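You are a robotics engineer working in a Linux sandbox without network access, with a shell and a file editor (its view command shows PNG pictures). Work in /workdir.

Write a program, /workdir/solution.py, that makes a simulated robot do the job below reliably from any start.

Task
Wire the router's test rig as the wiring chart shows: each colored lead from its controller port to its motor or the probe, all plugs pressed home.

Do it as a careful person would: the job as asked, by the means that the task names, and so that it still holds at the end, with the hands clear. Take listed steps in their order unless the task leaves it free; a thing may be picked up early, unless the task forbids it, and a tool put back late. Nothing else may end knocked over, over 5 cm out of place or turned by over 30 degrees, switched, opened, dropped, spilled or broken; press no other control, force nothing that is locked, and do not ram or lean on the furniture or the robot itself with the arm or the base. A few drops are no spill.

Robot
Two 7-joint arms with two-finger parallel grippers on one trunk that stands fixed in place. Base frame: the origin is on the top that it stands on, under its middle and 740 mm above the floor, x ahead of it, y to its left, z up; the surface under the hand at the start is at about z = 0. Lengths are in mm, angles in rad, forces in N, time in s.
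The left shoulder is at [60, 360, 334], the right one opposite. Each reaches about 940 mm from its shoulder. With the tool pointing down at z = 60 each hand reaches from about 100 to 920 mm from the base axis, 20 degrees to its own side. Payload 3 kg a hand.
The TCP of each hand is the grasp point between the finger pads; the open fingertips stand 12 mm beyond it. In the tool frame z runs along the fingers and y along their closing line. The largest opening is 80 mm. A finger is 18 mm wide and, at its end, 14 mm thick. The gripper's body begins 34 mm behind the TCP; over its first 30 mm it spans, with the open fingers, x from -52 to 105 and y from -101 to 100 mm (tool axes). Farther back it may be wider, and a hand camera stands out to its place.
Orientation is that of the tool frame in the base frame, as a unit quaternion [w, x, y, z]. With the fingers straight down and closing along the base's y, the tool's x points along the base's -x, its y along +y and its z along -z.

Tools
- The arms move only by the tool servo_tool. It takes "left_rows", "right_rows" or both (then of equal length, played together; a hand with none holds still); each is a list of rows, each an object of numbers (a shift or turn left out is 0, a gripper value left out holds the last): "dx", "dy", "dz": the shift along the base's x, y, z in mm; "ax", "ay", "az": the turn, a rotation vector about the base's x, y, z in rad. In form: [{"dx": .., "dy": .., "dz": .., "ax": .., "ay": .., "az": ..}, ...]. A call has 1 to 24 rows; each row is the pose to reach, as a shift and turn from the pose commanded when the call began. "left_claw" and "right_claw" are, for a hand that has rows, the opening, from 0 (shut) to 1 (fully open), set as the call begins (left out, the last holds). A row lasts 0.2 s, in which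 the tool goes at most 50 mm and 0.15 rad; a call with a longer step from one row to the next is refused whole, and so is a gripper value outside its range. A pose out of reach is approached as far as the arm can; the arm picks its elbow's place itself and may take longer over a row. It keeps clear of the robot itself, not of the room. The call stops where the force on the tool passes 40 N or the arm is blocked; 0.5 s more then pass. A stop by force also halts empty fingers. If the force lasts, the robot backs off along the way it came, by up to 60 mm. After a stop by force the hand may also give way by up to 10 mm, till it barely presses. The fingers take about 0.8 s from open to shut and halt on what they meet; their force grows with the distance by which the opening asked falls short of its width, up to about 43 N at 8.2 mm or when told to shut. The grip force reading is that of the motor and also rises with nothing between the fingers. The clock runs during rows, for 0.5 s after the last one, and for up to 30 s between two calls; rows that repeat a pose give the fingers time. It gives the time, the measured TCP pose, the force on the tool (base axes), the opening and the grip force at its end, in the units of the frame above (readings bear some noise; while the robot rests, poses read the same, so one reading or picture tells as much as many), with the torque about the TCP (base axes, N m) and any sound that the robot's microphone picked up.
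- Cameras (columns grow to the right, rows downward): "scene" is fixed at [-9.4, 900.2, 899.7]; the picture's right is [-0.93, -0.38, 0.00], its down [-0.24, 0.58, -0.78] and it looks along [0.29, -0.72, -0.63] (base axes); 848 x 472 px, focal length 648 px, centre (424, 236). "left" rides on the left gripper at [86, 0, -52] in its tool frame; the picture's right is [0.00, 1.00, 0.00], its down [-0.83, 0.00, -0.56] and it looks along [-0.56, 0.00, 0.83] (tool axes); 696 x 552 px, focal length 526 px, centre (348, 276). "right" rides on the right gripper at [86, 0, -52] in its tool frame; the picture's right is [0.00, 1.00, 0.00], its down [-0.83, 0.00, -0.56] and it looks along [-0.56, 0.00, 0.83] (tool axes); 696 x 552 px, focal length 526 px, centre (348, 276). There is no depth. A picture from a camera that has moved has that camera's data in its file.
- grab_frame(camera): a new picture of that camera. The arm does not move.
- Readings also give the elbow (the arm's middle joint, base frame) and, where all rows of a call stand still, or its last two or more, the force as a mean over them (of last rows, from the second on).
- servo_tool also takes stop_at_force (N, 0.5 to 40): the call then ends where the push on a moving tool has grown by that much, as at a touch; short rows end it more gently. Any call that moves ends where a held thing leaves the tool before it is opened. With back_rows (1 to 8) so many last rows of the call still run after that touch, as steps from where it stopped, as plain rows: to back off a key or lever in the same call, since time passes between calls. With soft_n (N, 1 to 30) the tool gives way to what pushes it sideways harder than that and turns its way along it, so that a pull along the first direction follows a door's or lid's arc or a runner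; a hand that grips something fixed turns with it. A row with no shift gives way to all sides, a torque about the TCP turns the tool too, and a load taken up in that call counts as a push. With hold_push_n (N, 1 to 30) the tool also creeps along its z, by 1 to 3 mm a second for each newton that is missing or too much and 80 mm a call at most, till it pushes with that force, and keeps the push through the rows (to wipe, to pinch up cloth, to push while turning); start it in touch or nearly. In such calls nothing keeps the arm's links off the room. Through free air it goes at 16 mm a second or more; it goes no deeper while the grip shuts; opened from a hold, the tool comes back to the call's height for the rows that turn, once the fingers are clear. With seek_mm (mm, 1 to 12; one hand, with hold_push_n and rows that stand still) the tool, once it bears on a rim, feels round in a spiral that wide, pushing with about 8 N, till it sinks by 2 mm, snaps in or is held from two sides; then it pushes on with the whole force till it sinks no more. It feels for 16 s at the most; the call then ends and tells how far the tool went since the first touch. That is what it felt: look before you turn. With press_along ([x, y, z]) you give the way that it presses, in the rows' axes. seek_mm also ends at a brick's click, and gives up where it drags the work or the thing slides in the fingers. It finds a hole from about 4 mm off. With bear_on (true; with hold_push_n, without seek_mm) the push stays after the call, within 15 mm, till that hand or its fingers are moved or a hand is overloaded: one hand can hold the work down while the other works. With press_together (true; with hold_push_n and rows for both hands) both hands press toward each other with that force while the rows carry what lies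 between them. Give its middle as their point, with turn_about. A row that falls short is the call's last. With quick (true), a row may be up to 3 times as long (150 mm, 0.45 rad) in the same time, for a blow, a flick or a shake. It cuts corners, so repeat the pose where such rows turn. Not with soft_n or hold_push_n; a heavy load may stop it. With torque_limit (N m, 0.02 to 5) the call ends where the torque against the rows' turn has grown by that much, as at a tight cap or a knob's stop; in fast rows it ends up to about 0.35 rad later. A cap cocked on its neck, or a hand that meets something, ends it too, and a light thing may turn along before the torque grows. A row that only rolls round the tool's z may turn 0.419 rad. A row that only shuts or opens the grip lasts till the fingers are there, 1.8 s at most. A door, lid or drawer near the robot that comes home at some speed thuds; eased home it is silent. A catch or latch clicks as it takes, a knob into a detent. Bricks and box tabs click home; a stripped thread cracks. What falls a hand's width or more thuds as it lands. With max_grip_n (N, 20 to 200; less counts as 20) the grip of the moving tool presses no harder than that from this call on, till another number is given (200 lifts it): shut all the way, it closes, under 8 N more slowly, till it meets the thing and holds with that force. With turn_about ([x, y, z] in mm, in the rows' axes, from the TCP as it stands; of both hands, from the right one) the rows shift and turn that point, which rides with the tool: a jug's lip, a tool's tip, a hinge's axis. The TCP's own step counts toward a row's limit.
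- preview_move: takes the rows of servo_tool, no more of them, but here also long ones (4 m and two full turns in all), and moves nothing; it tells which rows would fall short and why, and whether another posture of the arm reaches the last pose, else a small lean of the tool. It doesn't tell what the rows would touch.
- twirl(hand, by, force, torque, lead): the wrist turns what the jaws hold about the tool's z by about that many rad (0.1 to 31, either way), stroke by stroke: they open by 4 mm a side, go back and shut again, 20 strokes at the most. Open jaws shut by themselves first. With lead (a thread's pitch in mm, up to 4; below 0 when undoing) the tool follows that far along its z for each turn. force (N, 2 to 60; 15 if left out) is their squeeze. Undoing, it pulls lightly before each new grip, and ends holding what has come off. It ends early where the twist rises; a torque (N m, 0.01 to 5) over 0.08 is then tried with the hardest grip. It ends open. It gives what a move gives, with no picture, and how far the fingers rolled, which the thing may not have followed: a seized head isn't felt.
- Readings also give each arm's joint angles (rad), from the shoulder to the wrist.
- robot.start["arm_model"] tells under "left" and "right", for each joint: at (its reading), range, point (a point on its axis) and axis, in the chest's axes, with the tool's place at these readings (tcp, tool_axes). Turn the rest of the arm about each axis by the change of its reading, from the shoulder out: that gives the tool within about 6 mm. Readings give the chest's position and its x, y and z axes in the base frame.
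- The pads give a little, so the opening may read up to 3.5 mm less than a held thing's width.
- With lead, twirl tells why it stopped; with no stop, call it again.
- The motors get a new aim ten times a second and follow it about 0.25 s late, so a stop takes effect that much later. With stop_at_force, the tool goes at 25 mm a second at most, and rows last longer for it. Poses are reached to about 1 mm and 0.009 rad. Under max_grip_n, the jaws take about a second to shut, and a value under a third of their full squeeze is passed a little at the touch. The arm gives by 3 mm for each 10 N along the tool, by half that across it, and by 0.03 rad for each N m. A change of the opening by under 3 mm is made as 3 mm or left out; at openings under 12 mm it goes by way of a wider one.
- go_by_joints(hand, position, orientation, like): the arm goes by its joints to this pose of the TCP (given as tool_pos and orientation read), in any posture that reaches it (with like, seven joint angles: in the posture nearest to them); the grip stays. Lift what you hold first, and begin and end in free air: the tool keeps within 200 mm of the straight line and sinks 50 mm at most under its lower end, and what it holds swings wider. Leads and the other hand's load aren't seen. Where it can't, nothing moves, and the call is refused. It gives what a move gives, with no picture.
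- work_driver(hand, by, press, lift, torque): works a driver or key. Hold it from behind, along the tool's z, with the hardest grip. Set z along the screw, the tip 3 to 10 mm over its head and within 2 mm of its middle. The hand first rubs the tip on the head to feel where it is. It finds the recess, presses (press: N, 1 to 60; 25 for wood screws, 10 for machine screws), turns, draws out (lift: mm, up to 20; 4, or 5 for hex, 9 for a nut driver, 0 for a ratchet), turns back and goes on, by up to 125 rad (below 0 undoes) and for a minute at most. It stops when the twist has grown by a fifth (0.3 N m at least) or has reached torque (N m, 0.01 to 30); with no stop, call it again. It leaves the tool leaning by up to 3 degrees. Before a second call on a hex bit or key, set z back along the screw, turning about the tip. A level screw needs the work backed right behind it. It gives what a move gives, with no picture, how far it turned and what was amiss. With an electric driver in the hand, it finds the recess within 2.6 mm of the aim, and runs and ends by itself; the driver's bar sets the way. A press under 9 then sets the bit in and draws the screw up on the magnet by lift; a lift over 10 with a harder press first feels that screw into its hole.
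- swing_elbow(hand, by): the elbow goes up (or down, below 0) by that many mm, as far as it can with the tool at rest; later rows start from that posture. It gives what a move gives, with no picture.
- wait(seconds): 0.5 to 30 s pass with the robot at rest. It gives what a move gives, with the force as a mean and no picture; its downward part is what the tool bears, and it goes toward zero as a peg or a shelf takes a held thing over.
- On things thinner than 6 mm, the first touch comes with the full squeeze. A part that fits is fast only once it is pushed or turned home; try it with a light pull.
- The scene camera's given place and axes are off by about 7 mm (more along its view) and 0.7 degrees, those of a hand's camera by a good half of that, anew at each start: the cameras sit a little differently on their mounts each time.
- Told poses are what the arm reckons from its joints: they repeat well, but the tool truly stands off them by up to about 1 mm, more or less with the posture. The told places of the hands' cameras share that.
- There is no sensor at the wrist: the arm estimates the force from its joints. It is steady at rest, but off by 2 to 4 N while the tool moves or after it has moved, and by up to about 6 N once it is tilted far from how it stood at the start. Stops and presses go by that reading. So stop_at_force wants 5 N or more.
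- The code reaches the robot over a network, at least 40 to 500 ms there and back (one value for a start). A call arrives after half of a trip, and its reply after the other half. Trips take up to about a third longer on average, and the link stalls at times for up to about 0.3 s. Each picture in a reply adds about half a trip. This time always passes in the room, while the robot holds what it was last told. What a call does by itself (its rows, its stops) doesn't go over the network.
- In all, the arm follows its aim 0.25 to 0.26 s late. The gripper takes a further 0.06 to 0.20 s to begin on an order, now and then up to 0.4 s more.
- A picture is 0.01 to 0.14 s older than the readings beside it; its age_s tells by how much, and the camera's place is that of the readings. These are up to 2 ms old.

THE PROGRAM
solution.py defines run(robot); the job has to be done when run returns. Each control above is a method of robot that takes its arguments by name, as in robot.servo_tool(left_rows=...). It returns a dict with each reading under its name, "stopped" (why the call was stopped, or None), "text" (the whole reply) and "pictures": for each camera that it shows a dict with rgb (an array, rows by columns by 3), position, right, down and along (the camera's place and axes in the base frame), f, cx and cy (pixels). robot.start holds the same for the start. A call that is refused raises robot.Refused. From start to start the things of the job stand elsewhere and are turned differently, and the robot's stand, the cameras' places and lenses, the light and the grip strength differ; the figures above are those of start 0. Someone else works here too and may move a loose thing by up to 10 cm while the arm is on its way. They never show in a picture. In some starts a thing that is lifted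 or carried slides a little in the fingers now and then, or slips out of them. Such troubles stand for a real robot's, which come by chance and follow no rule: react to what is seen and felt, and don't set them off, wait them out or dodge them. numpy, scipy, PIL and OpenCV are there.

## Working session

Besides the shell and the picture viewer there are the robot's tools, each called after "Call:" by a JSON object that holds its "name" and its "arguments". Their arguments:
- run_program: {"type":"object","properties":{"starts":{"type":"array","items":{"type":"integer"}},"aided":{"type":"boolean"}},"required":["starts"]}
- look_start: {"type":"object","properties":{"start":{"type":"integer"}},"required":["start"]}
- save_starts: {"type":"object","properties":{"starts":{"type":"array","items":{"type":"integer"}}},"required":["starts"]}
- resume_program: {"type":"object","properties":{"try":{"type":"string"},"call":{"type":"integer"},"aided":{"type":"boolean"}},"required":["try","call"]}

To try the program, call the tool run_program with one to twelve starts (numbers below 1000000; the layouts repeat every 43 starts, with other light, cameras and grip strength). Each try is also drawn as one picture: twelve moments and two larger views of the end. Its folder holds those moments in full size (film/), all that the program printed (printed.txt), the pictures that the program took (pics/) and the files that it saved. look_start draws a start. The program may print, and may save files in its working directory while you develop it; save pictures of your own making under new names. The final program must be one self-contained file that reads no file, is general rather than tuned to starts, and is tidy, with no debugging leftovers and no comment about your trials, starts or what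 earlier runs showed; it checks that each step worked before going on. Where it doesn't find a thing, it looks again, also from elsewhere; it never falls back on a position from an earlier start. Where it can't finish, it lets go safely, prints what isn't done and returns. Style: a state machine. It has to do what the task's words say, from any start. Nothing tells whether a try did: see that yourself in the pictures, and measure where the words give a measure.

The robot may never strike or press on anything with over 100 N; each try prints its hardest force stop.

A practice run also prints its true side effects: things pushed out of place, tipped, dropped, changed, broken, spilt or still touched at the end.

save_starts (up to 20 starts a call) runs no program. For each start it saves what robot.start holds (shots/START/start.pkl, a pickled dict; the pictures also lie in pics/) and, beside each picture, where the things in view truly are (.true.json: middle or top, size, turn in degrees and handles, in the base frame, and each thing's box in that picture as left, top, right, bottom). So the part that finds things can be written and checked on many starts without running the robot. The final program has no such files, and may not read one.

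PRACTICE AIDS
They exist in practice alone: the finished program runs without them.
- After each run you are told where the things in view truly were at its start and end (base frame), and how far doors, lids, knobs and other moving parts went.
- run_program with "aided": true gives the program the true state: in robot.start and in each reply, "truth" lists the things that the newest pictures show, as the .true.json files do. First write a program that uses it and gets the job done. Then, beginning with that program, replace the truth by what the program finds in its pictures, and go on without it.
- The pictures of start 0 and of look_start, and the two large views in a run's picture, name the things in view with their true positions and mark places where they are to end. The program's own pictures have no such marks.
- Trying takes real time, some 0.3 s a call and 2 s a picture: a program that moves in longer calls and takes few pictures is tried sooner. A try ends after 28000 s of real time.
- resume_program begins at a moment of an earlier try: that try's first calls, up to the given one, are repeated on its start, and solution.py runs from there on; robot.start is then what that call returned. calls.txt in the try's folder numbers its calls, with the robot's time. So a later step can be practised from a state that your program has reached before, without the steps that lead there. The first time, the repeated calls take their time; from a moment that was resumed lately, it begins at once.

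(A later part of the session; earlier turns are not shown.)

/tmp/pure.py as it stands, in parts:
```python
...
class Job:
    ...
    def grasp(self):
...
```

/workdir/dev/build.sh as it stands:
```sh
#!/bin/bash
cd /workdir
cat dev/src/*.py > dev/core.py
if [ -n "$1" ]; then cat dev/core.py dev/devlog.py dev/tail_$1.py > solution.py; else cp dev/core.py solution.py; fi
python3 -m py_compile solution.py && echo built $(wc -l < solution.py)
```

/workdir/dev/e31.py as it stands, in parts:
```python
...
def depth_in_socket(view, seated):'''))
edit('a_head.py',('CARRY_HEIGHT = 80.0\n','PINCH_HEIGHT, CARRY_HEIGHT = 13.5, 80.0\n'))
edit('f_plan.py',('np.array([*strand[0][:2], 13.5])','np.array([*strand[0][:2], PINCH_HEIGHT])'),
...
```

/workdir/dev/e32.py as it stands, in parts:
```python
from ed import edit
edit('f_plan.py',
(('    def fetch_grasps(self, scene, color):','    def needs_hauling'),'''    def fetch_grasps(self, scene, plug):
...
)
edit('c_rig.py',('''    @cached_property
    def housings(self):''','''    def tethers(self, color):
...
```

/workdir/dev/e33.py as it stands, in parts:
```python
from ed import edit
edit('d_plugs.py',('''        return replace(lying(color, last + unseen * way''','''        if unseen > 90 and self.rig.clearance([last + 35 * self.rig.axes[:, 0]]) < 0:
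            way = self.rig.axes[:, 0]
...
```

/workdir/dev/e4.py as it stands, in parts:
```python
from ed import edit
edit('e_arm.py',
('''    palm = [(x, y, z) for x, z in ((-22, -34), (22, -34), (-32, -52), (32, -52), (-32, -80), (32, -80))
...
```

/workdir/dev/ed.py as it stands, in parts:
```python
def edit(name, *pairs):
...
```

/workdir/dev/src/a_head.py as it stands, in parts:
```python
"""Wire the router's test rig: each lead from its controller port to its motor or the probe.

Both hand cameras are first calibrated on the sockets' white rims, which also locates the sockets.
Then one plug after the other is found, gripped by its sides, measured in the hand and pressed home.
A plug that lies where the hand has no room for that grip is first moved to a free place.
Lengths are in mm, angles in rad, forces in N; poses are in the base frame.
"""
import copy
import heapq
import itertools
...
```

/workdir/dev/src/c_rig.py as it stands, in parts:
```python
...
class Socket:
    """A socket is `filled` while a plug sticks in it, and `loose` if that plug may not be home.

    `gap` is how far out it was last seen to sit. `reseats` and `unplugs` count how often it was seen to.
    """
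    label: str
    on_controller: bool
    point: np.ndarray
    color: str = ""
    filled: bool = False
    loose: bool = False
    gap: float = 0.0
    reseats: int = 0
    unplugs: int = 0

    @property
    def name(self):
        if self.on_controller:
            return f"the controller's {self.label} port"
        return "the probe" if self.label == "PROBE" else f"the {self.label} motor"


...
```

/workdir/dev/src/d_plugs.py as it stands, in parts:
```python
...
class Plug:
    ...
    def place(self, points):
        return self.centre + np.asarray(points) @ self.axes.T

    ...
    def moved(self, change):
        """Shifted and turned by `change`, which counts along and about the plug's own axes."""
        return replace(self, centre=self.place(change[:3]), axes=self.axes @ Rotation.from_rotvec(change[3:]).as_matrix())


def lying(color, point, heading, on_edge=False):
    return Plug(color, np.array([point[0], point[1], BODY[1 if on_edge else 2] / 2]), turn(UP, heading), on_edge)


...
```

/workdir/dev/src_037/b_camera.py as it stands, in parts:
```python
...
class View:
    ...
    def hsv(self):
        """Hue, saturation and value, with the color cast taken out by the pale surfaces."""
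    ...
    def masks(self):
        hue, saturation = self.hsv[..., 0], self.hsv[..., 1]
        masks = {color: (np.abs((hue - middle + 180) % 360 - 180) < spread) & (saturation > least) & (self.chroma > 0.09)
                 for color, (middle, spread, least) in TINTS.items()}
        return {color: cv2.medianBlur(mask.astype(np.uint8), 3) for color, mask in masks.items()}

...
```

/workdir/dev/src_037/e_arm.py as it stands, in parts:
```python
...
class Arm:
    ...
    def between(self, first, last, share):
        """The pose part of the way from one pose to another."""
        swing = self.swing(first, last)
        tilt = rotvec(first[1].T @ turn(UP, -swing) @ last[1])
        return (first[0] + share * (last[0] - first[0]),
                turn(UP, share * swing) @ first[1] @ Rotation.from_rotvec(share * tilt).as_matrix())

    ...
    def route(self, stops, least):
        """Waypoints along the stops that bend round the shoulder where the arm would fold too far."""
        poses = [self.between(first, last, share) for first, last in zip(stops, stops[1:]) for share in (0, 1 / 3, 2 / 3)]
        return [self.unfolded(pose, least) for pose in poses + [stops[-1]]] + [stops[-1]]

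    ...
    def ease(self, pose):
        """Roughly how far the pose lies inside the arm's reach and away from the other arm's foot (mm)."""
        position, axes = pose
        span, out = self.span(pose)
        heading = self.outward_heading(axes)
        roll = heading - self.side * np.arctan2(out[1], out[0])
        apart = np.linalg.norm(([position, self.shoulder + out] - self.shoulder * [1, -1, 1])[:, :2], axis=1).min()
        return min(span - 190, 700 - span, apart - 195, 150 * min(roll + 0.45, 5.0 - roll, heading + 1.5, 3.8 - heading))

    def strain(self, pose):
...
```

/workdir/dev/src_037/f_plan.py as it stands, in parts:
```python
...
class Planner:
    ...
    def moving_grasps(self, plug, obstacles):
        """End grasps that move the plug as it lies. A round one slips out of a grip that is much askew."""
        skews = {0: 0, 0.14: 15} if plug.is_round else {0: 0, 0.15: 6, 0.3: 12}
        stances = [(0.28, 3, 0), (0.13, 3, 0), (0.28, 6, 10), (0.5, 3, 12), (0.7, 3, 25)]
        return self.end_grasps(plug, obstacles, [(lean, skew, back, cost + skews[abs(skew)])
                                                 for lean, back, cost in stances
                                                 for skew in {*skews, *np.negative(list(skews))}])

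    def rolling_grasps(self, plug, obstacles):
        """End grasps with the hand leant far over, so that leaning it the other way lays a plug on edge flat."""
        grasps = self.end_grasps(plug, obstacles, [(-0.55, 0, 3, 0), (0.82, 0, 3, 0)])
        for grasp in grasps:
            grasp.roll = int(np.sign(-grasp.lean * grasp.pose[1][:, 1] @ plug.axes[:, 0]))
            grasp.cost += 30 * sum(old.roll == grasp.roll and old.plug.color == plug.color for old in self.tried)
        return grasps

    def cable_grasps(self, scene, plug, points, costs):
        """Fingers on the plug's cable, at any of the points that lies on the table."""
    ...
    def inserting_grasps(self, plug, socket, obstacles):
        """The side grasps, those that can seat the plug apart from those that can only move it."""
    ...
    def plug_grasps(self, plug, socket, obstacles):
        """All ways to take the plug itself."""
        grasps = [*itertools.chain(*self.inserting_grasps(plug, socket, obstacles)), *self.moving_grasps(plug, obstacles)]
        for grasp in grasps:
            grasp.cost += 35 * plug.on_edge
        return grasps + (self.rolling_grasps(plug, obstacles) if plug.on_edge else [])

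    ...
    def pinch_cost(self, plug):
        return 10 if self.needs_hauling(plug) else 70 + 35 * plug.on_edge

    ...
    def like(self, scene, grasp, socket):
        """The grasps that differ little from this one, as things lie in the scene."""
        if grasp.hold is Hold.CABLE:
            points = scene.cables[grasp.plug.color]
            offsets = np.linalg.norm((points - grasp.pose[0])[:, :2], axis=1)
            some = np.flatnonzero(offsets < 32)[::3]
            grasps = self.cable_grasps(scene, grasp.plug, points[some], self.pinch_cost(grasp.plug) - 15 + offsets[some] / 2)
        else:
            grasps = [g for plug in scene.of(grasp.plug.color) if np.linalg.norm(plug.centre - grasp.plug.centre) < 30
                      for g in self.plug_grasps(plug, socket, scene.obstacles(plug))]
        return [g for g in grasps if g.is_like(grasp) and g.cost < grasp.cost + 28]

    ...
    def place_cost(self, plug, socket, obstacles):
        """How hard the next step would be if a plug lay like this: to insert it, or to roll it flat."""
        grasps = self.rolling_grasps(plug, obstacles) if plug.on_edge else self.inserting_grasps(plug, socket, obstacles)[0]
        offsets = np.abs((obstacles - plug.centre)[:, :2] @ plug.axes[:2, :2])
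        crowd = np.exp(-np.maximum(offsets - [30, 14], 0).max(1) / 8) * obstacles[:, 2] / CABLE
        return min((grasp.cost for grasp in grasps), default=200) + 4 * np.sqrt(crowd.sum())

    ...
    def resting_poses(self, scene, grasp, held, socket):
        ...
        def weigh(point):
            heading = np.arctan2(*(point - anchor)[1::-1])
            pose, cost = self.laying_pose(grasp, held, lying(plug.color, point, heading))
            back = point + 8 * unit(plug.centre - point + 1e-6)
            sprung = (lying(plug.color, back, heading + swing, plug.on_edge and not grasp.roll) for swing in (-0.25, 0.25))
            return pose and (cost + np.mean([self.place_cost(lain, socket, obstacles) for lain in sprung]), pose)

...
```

```bash
cd /workdir/dev; python3 - <<'EOF'
from ed import edit
edit('a_head.py',
(('"""Wire the router','import copy'),'''"""Wire the router's test rig: each lead from its controller port to its motor or the probe.

Both hand cameras are first calibrated on the sockets' white rims, which also locates the sockets, and the wiring
chart is read. Then one plug after the other is found, gripped by its sides, measured in the hand and pressed home,
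in the order that tangles the leads least. A plug that lies where the hand has no room for that grip is first moved
to a free place, and one that is home but buries a loose one is taken out till that one is done.
Lengths are in mm, angles in rad, forces in N; poses are in the base frame.
"""
'''))
edit('b_camera.py',
('''        hue, saturation = self.hsv[..., 0], self.hsv[..., 1]
        masks = {color: (np.abs((hue - middle + 180) % 360 - 180) < spread) & (saturation > least) & (self.chroma > 0.09)
''','''        hue, saturation, vivid = self.hsv[..., 0], self.hsv[..., 1], self.chroma > 0.09
        masks = {color: (np.abs((hue - middle + 180) % 360 - 180) < spread) & (saturation > least) & vivid
'''))
edit('c_rig.py',
('''    `gap` is how far out it was last seen to sit. `reseats` and `unplugs` count how often it was seen to.
''','''    `gap` is how far that plug sticks out. `reseats` and `unplugs` count how often it was pressed again or taken out.
'''))
edit('d_plugs.py',
('''        return replace(self, centre=self.place(change[:3]), axes=self.axes @ Rotation.from_rotvec(change[3:]).as_matrix())
''','''        axes = self.axes @ Rotation.from_rotvec(change[3:]).as_matrix()
        return replace(self, centre=self.place(change[:3]), axes=axes)
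'''))
edit('e_arm.py',
('''        poses = [self.between(first, last, share) for first, last in zip(stops, stops[1:]) for share in (0, 1 / 3, 2 / 3)]
''','''        poses = [self.between(first, last, third / 3) for first, last in zip(stops, stops[1:]) for third in range(3)]
'''),
('''        return min(span - 190, 700 - span, apart - 195, 150 * min(roll + 0.45, 5.0 - roll, heading + 1.5, 3.8 - heading))
''','''        wrist_room = min(roll + 0.45, 5.0 - roll, heading + 1.5, 3.8 - heading)
        return min(span - 190, 700 - span, apart - 195, 150 * wrist_room)
'''))
edit('f_plan.py',
('''        grasps = [*itertools.chain(*self.inserting_grasps(plug, socket, obstacles)), *self.moving_grasps(plug, obstacles)]
''','''        seating, moving = self.inserting_grasps(plug, socket, obstacles)
        grasps = seating + moving + self.moving_grasps(plug, obstacles)
'''),
('''            grasps = self.cable_grasps(scene, grasp.plug, points[some], self.pinch_cost(grasp.plug) - 15 + offsets[some] / 2)
''','''            costs = self.pinch_cost(grasp.plug) - 15 + offsets[some] / 2
            grasps = self.cable_grasps(scene, grasp.plug, points[some], costs)
'''),
('''        grasps = self.rolling_grasps(plug, obstacles) if plug.on_edge else self.inserting_grasps(plug, socket, obstacles)[0]
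''','''        grasps = (self.rolling_grasps(plug, obstacles) if plug.on_edge
                  else self.inserting_grasps(plug, socket, obstacles)[0])
'''),
('''            sprung = (lying(plug.color, back, heading + swing, plug.on_edge and not grasp.roll) for swing in (-0.25, 0.25))
''','''            on_edge = plug.on_edge and not grasp.roll
            sprung = (lying(plug.color, back, heading + swing, on_edge) for swing in (-0.25, 0.25))
'''))
EOF
awk 'length > 120 {print FILENAME": "FNR": "length": "$0}' src/*.py; ./build.sh log; cat tail_log.py
```

```text
built 1892
MOST_ROUNDS = 40
def _pl(p): return '%s(%.1f,%.1f,%.1f h%.0f p%.2f r%.2f s%.2f%s)' % (p.color[0], *p.centre, np.degrees(p.heading), p.pitch, np.arctan2(p.axes[2, 1], p.axes[2, 2]), p.score, ' cov' * int(p.covered) + ' EDGE' * int(p.on_edge))
def _ps(p): return '%s(%d,%d h%.0f s%.1f%s)' % (p.color[0], *p.centre[:2], np.degrees(p.heading), p.score, ' cov' * int(p.covered) + ' EDGE' * int(p.on_edge))
def _truth(robot, color=None):
    return ' '.join('%s(%d,%d,%d h%d t%d)' % (t['name'][0], *t['centre'], (t['yaw'] + 270) % 360 - 180, t['tilt']) for t in robot.truth or [] if t['name'].endswith('plug') and (color is None or t['name'].startswith(color)))
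def run(robot):
    robot = Spy(robot); drive(robot, Job(robot), State.LOCATE_RIG)
def drive(robot, job, state):
    import traceback
    trail = ['']; fail = job.failure
    def failure(*a):
        log('  FAILED in', state.name); trail[-1] += '!%s@%d' % (state.name[:4], robot.n); return fail(*a)
    job.failure = failure
    try:
        while state is not State.DONE:
            log('==', state.name, 'call', robot.n); robot.tag = state.name; t = _time.process_time()
            new = job.step(state); g = job.chosen
            if _time.process_time() - t > 4: log('  cpu %.1f' % (_time.process_time() - t))
            if state is State.LOCATE_RIG and job.rig: log('  rig', job.rig.mounts, job.rig.origin, job.rig.heading, [(s.label, s.on_controller, s.point.round(1).tolist()) for s in job.rig.sockets]); _pk.dump(job.rig.mounts, open('mounts.pkl', 'wb')); _pk.dump({k: v if k != 'sockets' else [(s.label, s.on_controller, s.point) for s in v] for k, v in job.rig.__dict__.items()}, open('rig.pkl', 'wb'))
            if state in (State.SURVEY, State.SEARCH) and job.scene: log('  scene', *map(_ps, job.scene.plugs), job.scene.missing or '', 'filled', ''.join(str(int(s.filled)) for s in job.rig.sockets)); log('  truth', _truth(robot))
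            if state is State.SEARCH: trail.append('?%s@%d' % (''.join(c[0] for c in job.scene.missing), robot.n))
            if state in (State.PLAN, State.INSPECT) and g and new not in (State.GIVE_UP, State.SEARCH, State.CLEAR_WAY): log('  grasp', g.hold.name, g.arm.hand, _pl(g.plug), g.pose[0], 'lean %.2f cost %.0f' % (g.lean, g.cost), '->', job.socket.name, _truth(robot, g.plug.color) if state is State.INSPECT else '')
            if new is State.INSPECT: trail.append(g.plug.color[0] + ('HAUL' if job.planner.needs_hauling(g.plug) else g.hold.name[0] if not g.roll else 'R%d' % g.roll) + 'b' * int(g.hold is Hold.SIDES and g.held.axes[0, 0] < 0) + 'x' * int(g.arm.side * g.pose[0][1] < 0) + 'e' * int(g.plug.on_edge and not g.roll))
            if state in (State.RESEAT, State.CLEAR_WAY): trail.append('%s(%s)@%d' % (state.name, job.socket and job.socket.color[0] + 'mc'[job.socket.on_controller], robot.n))
            if state is State.MEASURE and job.held:
                a = job.arm; log('  held', _pl(job.held.carried_to(a.position, a.axes)), 'in tool', job.held.centre, 'was', g.held.centre, _truth(robot, g.plug.color))
            if state is State.PRESS: log('  depth %.1f' % job.nose_depth()); trail[-1] += '+' if job.socket.filled else '-@%d' % robot.n
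            state = new
    except Exception:
        log(traceback.format_exc()); print(traceback.format_exc()[-600:])
    msg = ' '.join(trail) + ' | t=%s real %.0f' % (robot.last['t'], _time.time() - _T0)
    log('TRAIL', msg); print(msg)
```

Call:
{"name": "run_program", "arguments": {"starts": [57,58,59,60,61,63,64,66,67,68,69,70], "aided": true}}

```text
start 57: the program ran to its end; ended at 698 s after 399 calls; force stops 0; side effects: none; picture: runs/039_start57/film.png
truly, at the start (base frame, mm): green lead middle [211.0, -109.0, 3.0]; yellow lead middle [399.0, -86.0, 8.0]; yellow plug middle [415.0, 222.0, 7.0], turned -11.0 degrees; yellow plug middle [349.0, -387.0, 7.0], turned 163.0 degrees; red lead middle [402.0, -154.0, 4.0]; red plug middle [355.0, 142.0, 8.0], turned -5.0 degrees; red plug middle [429.0, -453.0, 8.0], turned 174.0 degrees; blue lead middle [412.0, 8.0, 3.0]; blue plug middle [400.0, 314.0, 8.0], turned 0.0 degrees; blue plug middle [401.0, -298.0, 8.0], turned 171.0 degrees; wiring chart middle [712.0, 72.0, 133.0], turned -90.0 degrees
truly, at the end (base frame, mm): green lead middle [313.0, 151.0, 20.0]; green plug middle [458.0, 305.0, 46.0], turned -90.0 degrees; green plug middle [458.0, -4.0, 46.0], turned -90.0 degrees; yellow lead middle [300.0, -184.0, 24.0]; yellow plug middle [458.0, -108.0, 46.0], turned 90.0 degrees; yellow plug middle [458.0, -240.0, 46.0], turned 90.0 degrees; red lead middle [372.0, -153.0, 19.0]; red plug middle [458.0, 48.0, 46.0], turned -90.0 degrees; red plug middle [458.0, -365.0, 46.0], turned -90.0 degrees; blue lead middle [403.0, 23.0, 19.0]; blue plug middle [458.0, 180.0, 46.0], turned 90.0 degrees; blue plug middle [458.0, -56.0, 47.0], turned -90.0 degrees
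 bEx bSbx+ yEx ySbx+ ?@142 rS+ ?@175 bSbx+ ?@211 yS+ gE gSx+ rE rS+ gCx gSx+ | t=697.3 real 1178

start 58: the program ran to its end; ended at 643 s after 406 calls; force stops 0; side effects: none; picture: runs/039_start58/film.png
truly, at the start (base frame, mm): green lead middle [209.0, -1.0, 3.0]; green plug middle [221.0, 307.0, 8.0], turned -2.0 degrees; green plug middle [197.0, -309.0, 8.0], turned 178.0 degrees; yellow lead middle [295.0, -8.0, 3.0]; yellow plug middle [294.0, 300.0, 7.0], turned 0.0 degrees; yellow plug middle [297.0, -315.0, 7.0], turned -180.0 degrees; red lead middle [396.0, 41.0, 3.0]; red plug middle [444.0, 344.0, 8.0], turned -10.0 degrees; red plug middle [337.0, -261.0, 8.0], turned 167.0 degrees; blue lead middle [358.0, -87.0, 4.0]; blue plug middle [377.0, 212.0, 8.0], turned -18.0 degrees; blue plug middle [353.0, -393.0, 8.0], turned 170.0 degrees; wiring chart middle [714.0, -12.0, 133.0], turned -92.0 degrees
truly, at the end (base frame, mm): green lead middle [313.0, 155.0, 21.0]; green plug middle [458.0, 305.0, 46.0], turned -90.0 degrees; green plug middle [458.0, -4.0, 46.0], turned -90.0 degrees; yellow lead middle [302.0, -182.0, 19.0]; yellow plug middle [458.0, -108.0, 46.0], turned -90.0 degrees; yellow plug middle [458.0, -240.0, 46.0], turned -90.0 degrees; red lead middle [339.0, -158.0, 18.0]; red plug middle [458.0, 48.0, 46.0], turned -89.0 degrees; red plug middle [458.0, -365.0, 45.0], turned -91.0 degrees; blue lead middle [307.0, 60.0, 20.0]; blue plug middle [458.0, 180.0, 46.0], turned -90.0 degrees; blue plug middle [458.0, -56.0, 47.0], turned -89.0 degrees
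 bS+ ySbx+ yE ?@115 rE ?@147 rSbx+ ?@183 rS+ ?@220 yS+ bE bS+ gCx gSbx+ gE gS+ | t=642.1 real 1128

start 59: the program ran to its end; ended at 665 s after 422 calls; force stops 0; side effects: none; picture: runs/039_start59/film.png
truly, at the start (base frame, mm): green lead middle [264.0, -79.0, 3.0]; green plug middle [236.0, 227.0, 8.0], turned 5.0 degrees; green plug middle [293.0, -386.0, 8.0], turned -175.0 degrees; yellow lead middle [364.0, -7.0, 3.0]; yellow plug middle [367.0, 301.0, 7.0], turned 0.0 degrees; yellow plug middle [359.0, -315.0, 7.0], turned 178.0 degrees; red lead middle [424.0, -91.0, 3.0]; red plug middle [432.0, 217.0, 8.0], turned 0.0 degrees; red plug middle [419.0, -399.0, 8.0], turned -177.0 degrees; blue lead middle [409.0, -11.0, 3.0]; blue plug middle [415.0, 297.0, 8.0], turned -1.0 degrees; blue plug middle [397.0, -318.0, 8.0], turned 176.0 degrees; wiring chart middle [720.0, -32.0, 133.0], turned -88.0 degrees
truly, at the end (base frame, mm): green lead middle [313.0, 201.0, 25.0]; green plug middle [458.0, 355.0, 46.0], turned -90.0 degrees; green plug middle [458.0, 46.0, 46.0], turned -90.0 degrees; yellow lead middle [303.0, -126.0, 21.0]; yellow plug middle [458.0, -58.0, 46.0], turned -90.0 degrees; yellow plug middle [457.0, -190.0, 47.0], turned -90.0 degrees; red lead middle [338.0, -108.0, 18.0]; red plug middle [458.0, 98.0, 47.0], turned -89.0 degrees; red plug middle [458.0, -315.0, 46.0], turned -90.0 degrees; blue lead middle [309.0, 104.0, 19.0]; blue plug middle [458.0, 230.0, 46.0], turned -90.0 degrees; blue plug middle [458.0, -6.0, 46.0], turned -89.0 degrees
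 bEx bSbx+ ySbx+ rEx rSbx+ gSx+ yS+ bE bS+ rEx rSbx+ gCx gS!MEAS@378 gS+ | t=664.5 real 1169

start 60: the program ran to its end; ended at 688 s after 424 calls; force stops 0; side effects: none; picture: runs/039_start60/film.png
truly, at the start (base frame, mm): green lead middle [260.0, -130.0, 3.0]; green plug middle [246.0, 177.0, 8.0], turned 3.0 degrees; green plug middle [275.0, -438.0, 8.0], turned -177.0 degrees; yellow lead middle [327.0, -50.0, 3.0]; yellow plug middle [370.0, 255.0, 7.0], turned -8.0 degrees; yellow plug middle [285.0, -355.0, 7.0], turned 172.0 degrees; red lead middle [394.0, -116.0, 4.0]; red plug middle [446.0, 188.0, 8.0], turned -4.0 degrees; red plug middle [342.0, -420.0, 8.0], turned 171.0 degrees; blue lead middle [423.0, -25.0, 3.0]; blue plug middle [416.0, 277.0, 8.0], turned -3.0 degrees; blue plug middle [395.0, -328.0, 8.0], turned 171.0 degrees; wiring chart middle [725.0, -25.0, 133.0], turned -92.0 degrees
truly, at the end (base frame, mm): green lead middle [313.0, 152.0, 19.0]; green plug middle [458.0, 305.0, 46.0], turned -90.0 degrees; green plug middle [458.0, -4.0, 46.0], turned -90.0 degrees; yellow lead middle [306.0, -149.0, 19.0]; yellow plug middle [458.0, -108.0, 46.0], turned -91.0 degrees; yellow plug middle [458.0, -240.0, 46.0], turned -90.0 degrees; red lead middle [339.0, -156.0, 19.0]; red plug middle [458.0, 48.0, 46.0], turned -90.0 degrees; red plug middle [458.0, -365.0, 46.0], turned -90.0 degrees; blue lead middle [403.0, 62.0, 17.0]; blue plug middle [458.0, 180.0, 46.0], turned -90.0 degrees; blue plug middle [458.0, -56.0, 46.0], turned -90.0 degrees
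 bEx bSbx+ ySbx!WITH@90 yE ySbx+ rEx rSbx+ bEx bSbx+ yCx ySx+ gE gSx+ gSx+ rS+ | t=687.0 real 1205

start 61: the program ran to its end; ended at 741 s after 422 calls; force stops 0; side effects: none; picture: runs/039_start61/film.png
truly, at the start (base frame, mm): green lead middle [203.0, -63.0, 3.0]; green plug middle [226.0, 244.0, 8.0], turned -4.0 degrees; yellow lead middle [405.0, 76.0, 3.0]; yellow plug middle [373.0, 382.0, 7.0], turned 7.0 degrees; yellow plug middle [431.0, -231.0, 7.0], turned -175.0 degrees; red lead middle [359.0, -96.0, 4.0]; red plug middle [444.0, 198.0, 8.0], turned -22.0 degrees; blue lead middle [367.0, -24.0, 5.0]; blue plug middle [416.0, 279.0, 8.0], turned -15.0 degrees; wiring chart middle [718.0, -65.0, 133.0], turned -91.0 degrees
truly, at the end (base frame, mm): green lead middle [313.0, 151.0, 21.0]; green plug middle [458.0, 305.0, 46.0], turned -90.0 degrees; green plug middle [458.0, -4.0, 46.0], turned -90.0 degrees; yellow lead middle [351.0, -94.0, 28.0]; yellow plug middle [458.0, -108.0, 46.0], turned -91.0 degrees; yellow plug middle [458.0, -240.0, 46.0], turned 88.0 degrees; red lead middle [338.0, -157.0, 18.0]; red plug middle [458.0, 48.0, 46.0], turned -90.0 degrees; red plug middle [458.0, -365.0, 45.0], turned -90.0 degrees; blue lead middle [308.0, 53.0, 18.0]; blue plug middle [458.0, 180.0, 46.0], turned -90.0 degrees; blue plug middle [458.0, -56.0, 46.0], turned -90.0 degrees
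 bSbx+ yS+ rEx bEx!GRAS@119 bC rSbx+ bSx+ yEx ySbx+ rE rS+ gCx gSbx+ gE gSx+ | t=740.6 real 1195

start 63: the program ran to its end; ended at 602 s after 404 calls; force stops 0; side effects: none; picture: runs/039_start63/film.png
truly, at the start (base frame, mm): green lead middle [279.0, -163.0, 3.0]; green plug middle [264.0, 145.0, 8.0], turned 3.0 degrees; green plug middle [294.0, -471.0, 8.0], turned -177.0 degrees; yellow lead middle [342.0, 3.0, 3.0]; yellow plug middle [377.0, 309.0, 7.0], turned -3.0 degrees; yellow plug middle [306.0, -303.0, 7.0], turned 175.0 degrees; red lead middle [360.0, -102.0, 4.0]; red plug middle [317.0, 199.0, 8.0], turned 1.0 degrees; red plug middle [401.0, -403.0, 8.0], turned -172.0 degrees; blue lead middle [450.0, 105.0, 3.0]; blue plug middle [456.0, 412.0, 8.0], turned -1.0 degrees; blue plug middle [446.0, -203.0, 8.0], turned 179.0 degrees; wiring chart middle [722.0, -95.0, 133.0], turned -89.0 degrees
truly, at the end (base frame, mm): green lead middle [313.0, 146.0, 20.0]; green plug middle [458.0, 305.0, 46.0], turned -89.0 degrees; green plug middle [458.0, -4.0, 46.0], turned -90.0 degrees; yellow lead middle [311.0, -138.0, 21.0]; yellow plug middle [458.0, -107.0, 46.0], turned -92.0 degrees; yellow plug middle [458.0, -240.0, 46.0], turned -90.0 degrees; red lead middle [339.0, -158.0, 19.0]; red plug middle [458.0, 48.0, 46.0], turned -90.0 degrees; red plug middle [458.0, -365.0, 46.0], turned -90.0 degrees; blue lead middle [309.0, 75.0, 19.0]; blue plug middle [458.0, 180.0, 46.0], turned -90.0 degrees; blue plug middle [458.0, -56.0, 46.0], turned -90.0 degrees
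 rSbx+ bEx bSbx+ yE ySbx+ gE gSbx+ gSbx+ ySbx+ rE rS+ bE bR-1!WITH@378 bS+ | t=601.8 real 1128

start 64: the program ran to its end; ended at 749 s after 421 calls; force stops 0; side effects: none; picture: runs/039_start64/film.png
truly, at the start (base frame, mm): green lead middle [210.0, -90.0, 3.0]; green plug middle [211.0, 218.0, 8.0], turned 0.0 degrees; green plug middle [208.0, -398.0, 8.0], turned 180.0 degrees; yellow lead middle [422.0, 77.0, 4.0]; yellow plug middle [391.0, 381.0, 7.0], turned 4.0 degrees; yellow plug middle [435.0, -227.0, 7.0], turned 175.0 degrees; red lead middle [317.0, -93.0, 3.0]; red plug middle [347.0, 214.0, 8.0], turned -5.0 degrees; red plug middle [288.0, -399.0, 8.0], turned 175.0 degrees; blue lead middle [419.0, 61.0, 3.0]; blue plug middle [436.0, 360.0, 8.0], turned 14.0 degrees; blue plug middle [384.0, -236.0, 8.0], turned -172.0 degrees; wiring chart middle [715.0, 16.0, 133.0], turned -91.0 degrees; insulating tape middle [690.0, -610.0, 10.0], turned -90.0 degrees
truly, at the end (base frame, mm): green lead middle [315.0, 136.0, 23.0]; green plug middle [458.0, 305.0, 47.0], turned -90.0 degrees; green plug middle [458.0, -4.0, 46.0], turned -90.0 degrees; yellow lead middle [364.0, -105.0, 28.0]; yellow plug middle [458.0, -108.0, 46.0], turned -90.0 degrees; yellow plug middle [458.0, -240.0, 46.0], turned 90.0 degrees; red lead middle [339.0, -156.0, 19.0]; red plug middle [458.0, 47.0, 46.0], turned -89.0 degrees; red plug middle [458.0, -365.0, 46.0], turned -91.0 degrees; blue lead middle [311.0, 71.0, 17.0]; blue plug middle [458.0, 180.0, 46.0], turned -90.0 degrees; blue plug middle [458.0, -56.0, 46.0], turned -90.0 degrees
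 bE bSbx+ yS+ rSbx+ yEx ySbx+ bE rE rS+ bR-1!WITH@285 bS+ gCx gSbx+ gCx gSx+ | t=748.3 real 1213

start 66: the program ran to its end; ended at 733 s after 401 calls; force stops 0; side effects: none; picture: runs/039_start66/film.png
truly, at the start (base frame, mm): green lead middle [302.0, -94.0, 3.0]; green plug middle [258.0, 211.0, 8.0], turned 8.0 degrees; green plug middle [345.0, -399.0, 8.0], turned -172.0 degrees; yellow lead middle [347.0, 141.0, 3.0]; yellow plug middle [393.0, 445.0, 7.0], turned -8.0 degrees; yellow plug middle [302.0, -163.0, 8.0], turned 169.0 degrees; red lead middle [430.0, -48.0, 3.0]; red plug middle [426.0, 258.0, 8.0], turned 1.0 degrees; red plug middle [425.0, -352.0, 8.0], turned -174.0 degrees; blue lead middle [400.0, 47.0, 4.0]; blue plug middle [351.0, 350.0, 8.0], turned 21.0 degrees; blue plug middle [451.0, -255.0, 8.0], turned -166.0 degrees; wiring chart middle [727.0, 7.0, 133.0], turned -90.0 degrees; calculator middle [680.0, 580.0, 10.0], turned -102.0 degrees
truly, at the end (base frame, mm): green lead middle [314.0, 193.0, 19.0]; green plug middle [458.0, 355.0, 47.0], turned -90.0 degrees; green plug middle [458.0, 46.0, 46.0], turned -90.0 degrees; yellow lead middle [339.0, -42.0, 28.0]; yellow plug middle [458.0, -57.0, 46.0], turned 89.0 degrees; yellow plug middle [458.0, -190.0, 46.0], turned 90.0 degrees; red lead middle [338.0, -106.0, 17.0]; red plug middle [458.0, 98.0, 46.0], turned -89.0 degrees; red plug middle [457.0, -314.0, 46.0], turned -92.0 degrees; blue lead middle [321.0, 150.0, 20.0]; blue plug middle [458.0, 230.0, 46.0], turned -90.0 degrees; blue plug middle [458.0, -6.0, 46.0], turned -90.0 degrees
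 gSx-@47-@55!PULL@56 gSbx+ bEx bSbx+ yS+ ySx+ rEx rSbx+ rS+ bE bS+ gE gS+ | t=731.8 real 1304

start 67: the program ran to its end; ended at 578 s after 361 calls; force stops 0; side effects: none; picture: runs/039_start67/film.png
truly, at the start (base frame, mm): green lead middle [376.0, 74.0, 3.0]; green plug middle [392.0, 381.0, 8.0], turned -3.0 degrees; green plug middle [360.0, -234.0, 8.0], turned 177.0 degrees; yellow lead middle [319.0, -90.0, 3.0]; yellow plug middle [274.0, 215.0, 7.0], turned 9.0 degrees; yellow plug middle [366.0, -394.0, 7.0], turned -171.0 degrees; red lead middle [421.0, -183.0, 4.0]; red plug middle [413.0, 121.0, 8.0], turned -6.0 degrees; red plug middle [431.0, -488.0, 8.0], turned -179.0 degrees; blue lead middle [429.0, 63.0, 3.0]; blue plug middle [457.0, 366.0, 8.0], turned -4.0 degrees; blue plug middle [406.0, -238.0, 8.0], turned -172.0 degrees; wiring chart middle [728.0, 22.0, 133.0], turned -88.0 degrees
truly, at the end (base frame, mm): green lead middle [313.0, 154.0, 21.0]; green plug middle [458.0, 305.0, 46.0], turned -90.0 degrees; green plug middle [458.0, -4.0, 46.0], turned -90.0 degrees; yellow lead middle [301.0, -167.0, 20.0]; yellow plug middle [458.0, -108.0, 46.0], turned -90.0 degrees; yellow plug middle [458.0, -240.0, 46.0], turned -90.0 degrees; red lead middle [340.0, -161.0, 19.0]; red plug middle [458.0, 48.0, 47.0], turned -90.0 degrees; red plug middle [458.0, -365.0, 46.0], turned -90.0 degrees; blue lead middle [310.0, 53.0, 20.0]; blue plug middle [458.0, 180.0, 46.0], turned -90.0 degrees; blue plug middle [458.0, -56.0, 46.0], turned -89.0 degrees
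 gSbx+ bEx bSbx+ ySbx+ rE rS+ yE!GRAS@202 yE!GRAS@222 yS+ rS+ bE bS+ gS+ | t=577.6 real 985

start 68: the program ran to its end; ended at 742 s after 450 calls; force stops 0; side effects: none; picture: runs/039_start68/film.png
truly, at the start (base frame, mm): green lead middle [264.0, -171.0, 3.0]; green plug middle [315.0, 128.0, 8.0], turned -8.0 degrees; green plug middle [259.0, -476.0, 8.0], turned -176.0 degrees; yellow lead middle [276.0, -19.0, 4.0]; yellow plug middle [196.0, 276.0, 7.0], turned 11.0 degrees; yellow plug middle [331.0, -317.0, 8.0], turned -179.0 degrees; red lead middle [370.0, -184.0, 3.0]; red plug middle [365.0, 125.0, 8.0], turned 1.0 degrees; red plug middle [377.0, -491.0, 8.0], turned -179.0 degrees; blue lead middle [398.0, -90.0, 3.0]; blue plug middle [392.0, 218.0, 8.0], turned 1.0 degrees; blue plug middle [404.0, -398.0, 8.0], turned -179.0 degrees; wiring chart middle [719.0, -44.0, 133.0], turned -87.0 degrees
truly, at the end (base frame, mm): green lead middle [317.0, 85.0, 18.0]; green plug middle [458.0, 255.0, 46.0], turned -90.0 degrees; green plug middle [458.0, -54.0, 45.0], turned -90.0 degrees; yellow lead middle [373.0, -149.0, 23.0]; yellow plug middle [458.0, -158.0, 46.0], turned -90.0 degrees; yellow plug middle [458.0, -290.0, 46.0], turned 90.0 degrees; red lead middle [355.0, -205.0, 23.0]; red plug middle [458.0, -2.0, 46.0], turned -89.0 degrees; red plug middle [457.0, -414.0, 47.0], turned -92.0 degrees; blue lead middle [349.0, -39.0, 20.0]; blue plug middle [458.0, 130.0, 46.0], turned -90.0 degrees; blue plug middle [458.0, -106.0, 46.0], turned -90.0 degrees
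 ?@39 rS+ bE bSbx+ bE gE ?y@185 gSx+ RESEAT(gc)@218+ gSx+ rS+ yCx bSx!GRAS@322 bSx+ ?y@370 yCx ySbx+ ySbx+ | t=741.8 real 1336

start 69: the program ran to its end; ended at 701 s after 426 calls; force stops 0; side effects: none; picture: runs/039_start69/film.png
truly, at the start (base frame, mm): green lead middle [219.0, -175.0, 3.0]; green plug middle [251.0, 131.0, 8.0], turned -6.0 degrees; green plug middle [186.0, -482.0, 8.0], turned 174.0 degrees; yellow lead middle [299.0, -80.0, 3.0]; yellow plug middle [277.0, 227.0, 7.0], turned 4.0 degrees; yellow plug middle [321.0, -387.0, 7.0], turned -176.0 degrees; red lead middle [421.0, -125.0, 3.0]; red plug middle [435.0, 179.0, 8.0], turned 1.0 degrees; red plug middle [369.0, -423.0, 8.0], turned 174.0 degrees; blue lead middle [380.0, -60.0, 4.0]; blue plug middle [339.0, 246.0, 8.0], turned 8.0 degrees; blue plug middle [435.0, -363.0, 8.0], turned -168.0 degrees; wiring chart middle [721.0, -110.0, 133.0], turned -93.0 degrees
truly, at the end (base frame, mm): green lead middle [313.0, 104.0, 22.0]; green plug middle [458.0, 255.0, 46.0], turned -90.0 degrees; green plug middle [458.0, -54.0, 47.0], turned -91.0 degrees; yellow lead middle [303.0, -210.0, 20.0]; yellow plug middle [457.0, -158.0, 46.0], turned -91.0 degrees; yellow plug middle [458.0, -290.0, 46.0], turned -90.0 degrees; red lead middle [339.0, -206.0, 19.0]; red plug middle [458.0, -2.0, 46.0], turned -89.0 degrees; red plug middle [458.0, -415.0, 46.0], turned -90.0 degrees; blue lead middle [309.0, 13.0, 19.0]; blue plug middle [458.0, 130.0, 46.0], turned -91.0 degrees; blue plug middle [458.0, -106.0, 46.0], turned -89.0 degrees
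 ?@42 rEx rS+ bE bSbx+ ySbx+ bSbx+ yE ?@237 yS+ rE rS+ gCx gSbx+ gE gSx+ | t=700.3 real 1212

start 70: the program ran to its end; ended at 522 s after 341 calls; force stops 0; side effects: none; picture: runs/039_start70/film.png
truly, at the start (base frame, mm): green lead middle [358.0, -138.0, 4.0]; green plug middle [316.0, 166.0, 8.0], turned 7.0 degrees; green plug middle [401.0, -441.0, 8.0], turned -172.0 degrees; yellow lead middle [262.0, 57.0, 3.0]; yellow plug middle [280.0, -251.0, 7.0], turned -177.0 degrees; red lead middle [353.0, -44.0, 3.0]; red plug middle [353.0, 264.0, 8.0], turned 0.0 degrees; red plug middle [352.0, -350.0, 8.0], turned -179.0 degrees; blue lead middle [398.0, 31.0, 3.0]; blue plug middle [395.0, 339.0, 8.0], turned 1.0 degrees; blue plug middle [403.0, -277.0, 8.0], turned -179.0 degrees; wiring chart middle [716.0, -1.0, 133.0], turned -90.0 degrees; calculator middle [680.0, 530.0, 10.0], turned -102.0 degrees
truly, at the end (base frame, mm): green lead middle [315.0, 142.0, 21.0]; green plug middle [458.0, 305.0, 46.0], turned -90.0 degrees; green plug middle [458.0, -4.0, 45.0], turned -90.0 degrees; yellow lead middle [301.0, -171.0, 20.0]; yellow plug middle [458.0, -108.0, 46.0], turned -90.0 degrees; yellow plug middle [458.0, -240.0, 46.0], turned -90.0 degrees; red lead middle [339.0, -155.0, 19.0]; red plug middle [458.0, 48.0, 46.0], turned -90.0 degrees; red plug middle [458.0, -365.0, 46.0], turned -90.0 degrees; blue lead middle [310.0, 75.0, 17.0]; blue plug middle [458.0, 180.0, 46.0], turned -90.0 degrees; blue plug middle [458.0, -56.0, 46.0], turned -90.0 degrees
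 rSbx+ gE gS+ bEx bSbx+ bS+ ySx+ ySbx+ gSx+ rS!CARR@283 rE rS+ | t=521.8 real 954
```

```bash
cd /workdir/dev; cp -r src src_039; ./build.sh; head -30 ../solution.py; grep -c truth ../solution.py
```

```text
built 1830
"""Wire the router's test rig: each lead from its controller port to its motor or the probe.

Both hand cameras are first calibrated on the sockets' white rims, which also locates the sockets, and the wiring
chart is read. Then one plug after the other is found, gripped by its sides, measured in the hand and pressed home,
in the order that tangles the leads least. A plug that lies where the hand has no room for that grip is first moved
to a free place, and one that is home but buries a loose one is taken out till that one is done.
Lengths are in mm, angles in rad, forces in N; poses are in the base frame.
"""
import copy
import heapq
import itertools
from collections import Counter
from dataclasses import dataclass, replace
from enum import Enum, auto
from functools import cache, cached_property, partial

import cv2
import numpy as np
from scipy.ndimage import map_coordinates
from scipy.sparse.csgraph import dijkstra, minimum_spanning_tree
from scipy.spatial import KDTree
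from scipy.spatial.transform import Rotation

# The sockets' labels, in the order of the wiring chart's rows.
LABELS = ("X", "Y", "Z", "PROBE")
# Hue, its tolerance (degrees) and the least saturation of each lead.
TINTS = {"red": (2, 18, 0.33), "green": (138, 35, 0.25), "blue": (222, 22, 0.3), "yellow": (50, 14, 0.47)}
ROUND_PLUGS = "yellow"
HANDS = {"left": 1, "right": -1}
UP = np.array([0.0, 0.0, 1.0])
0
```

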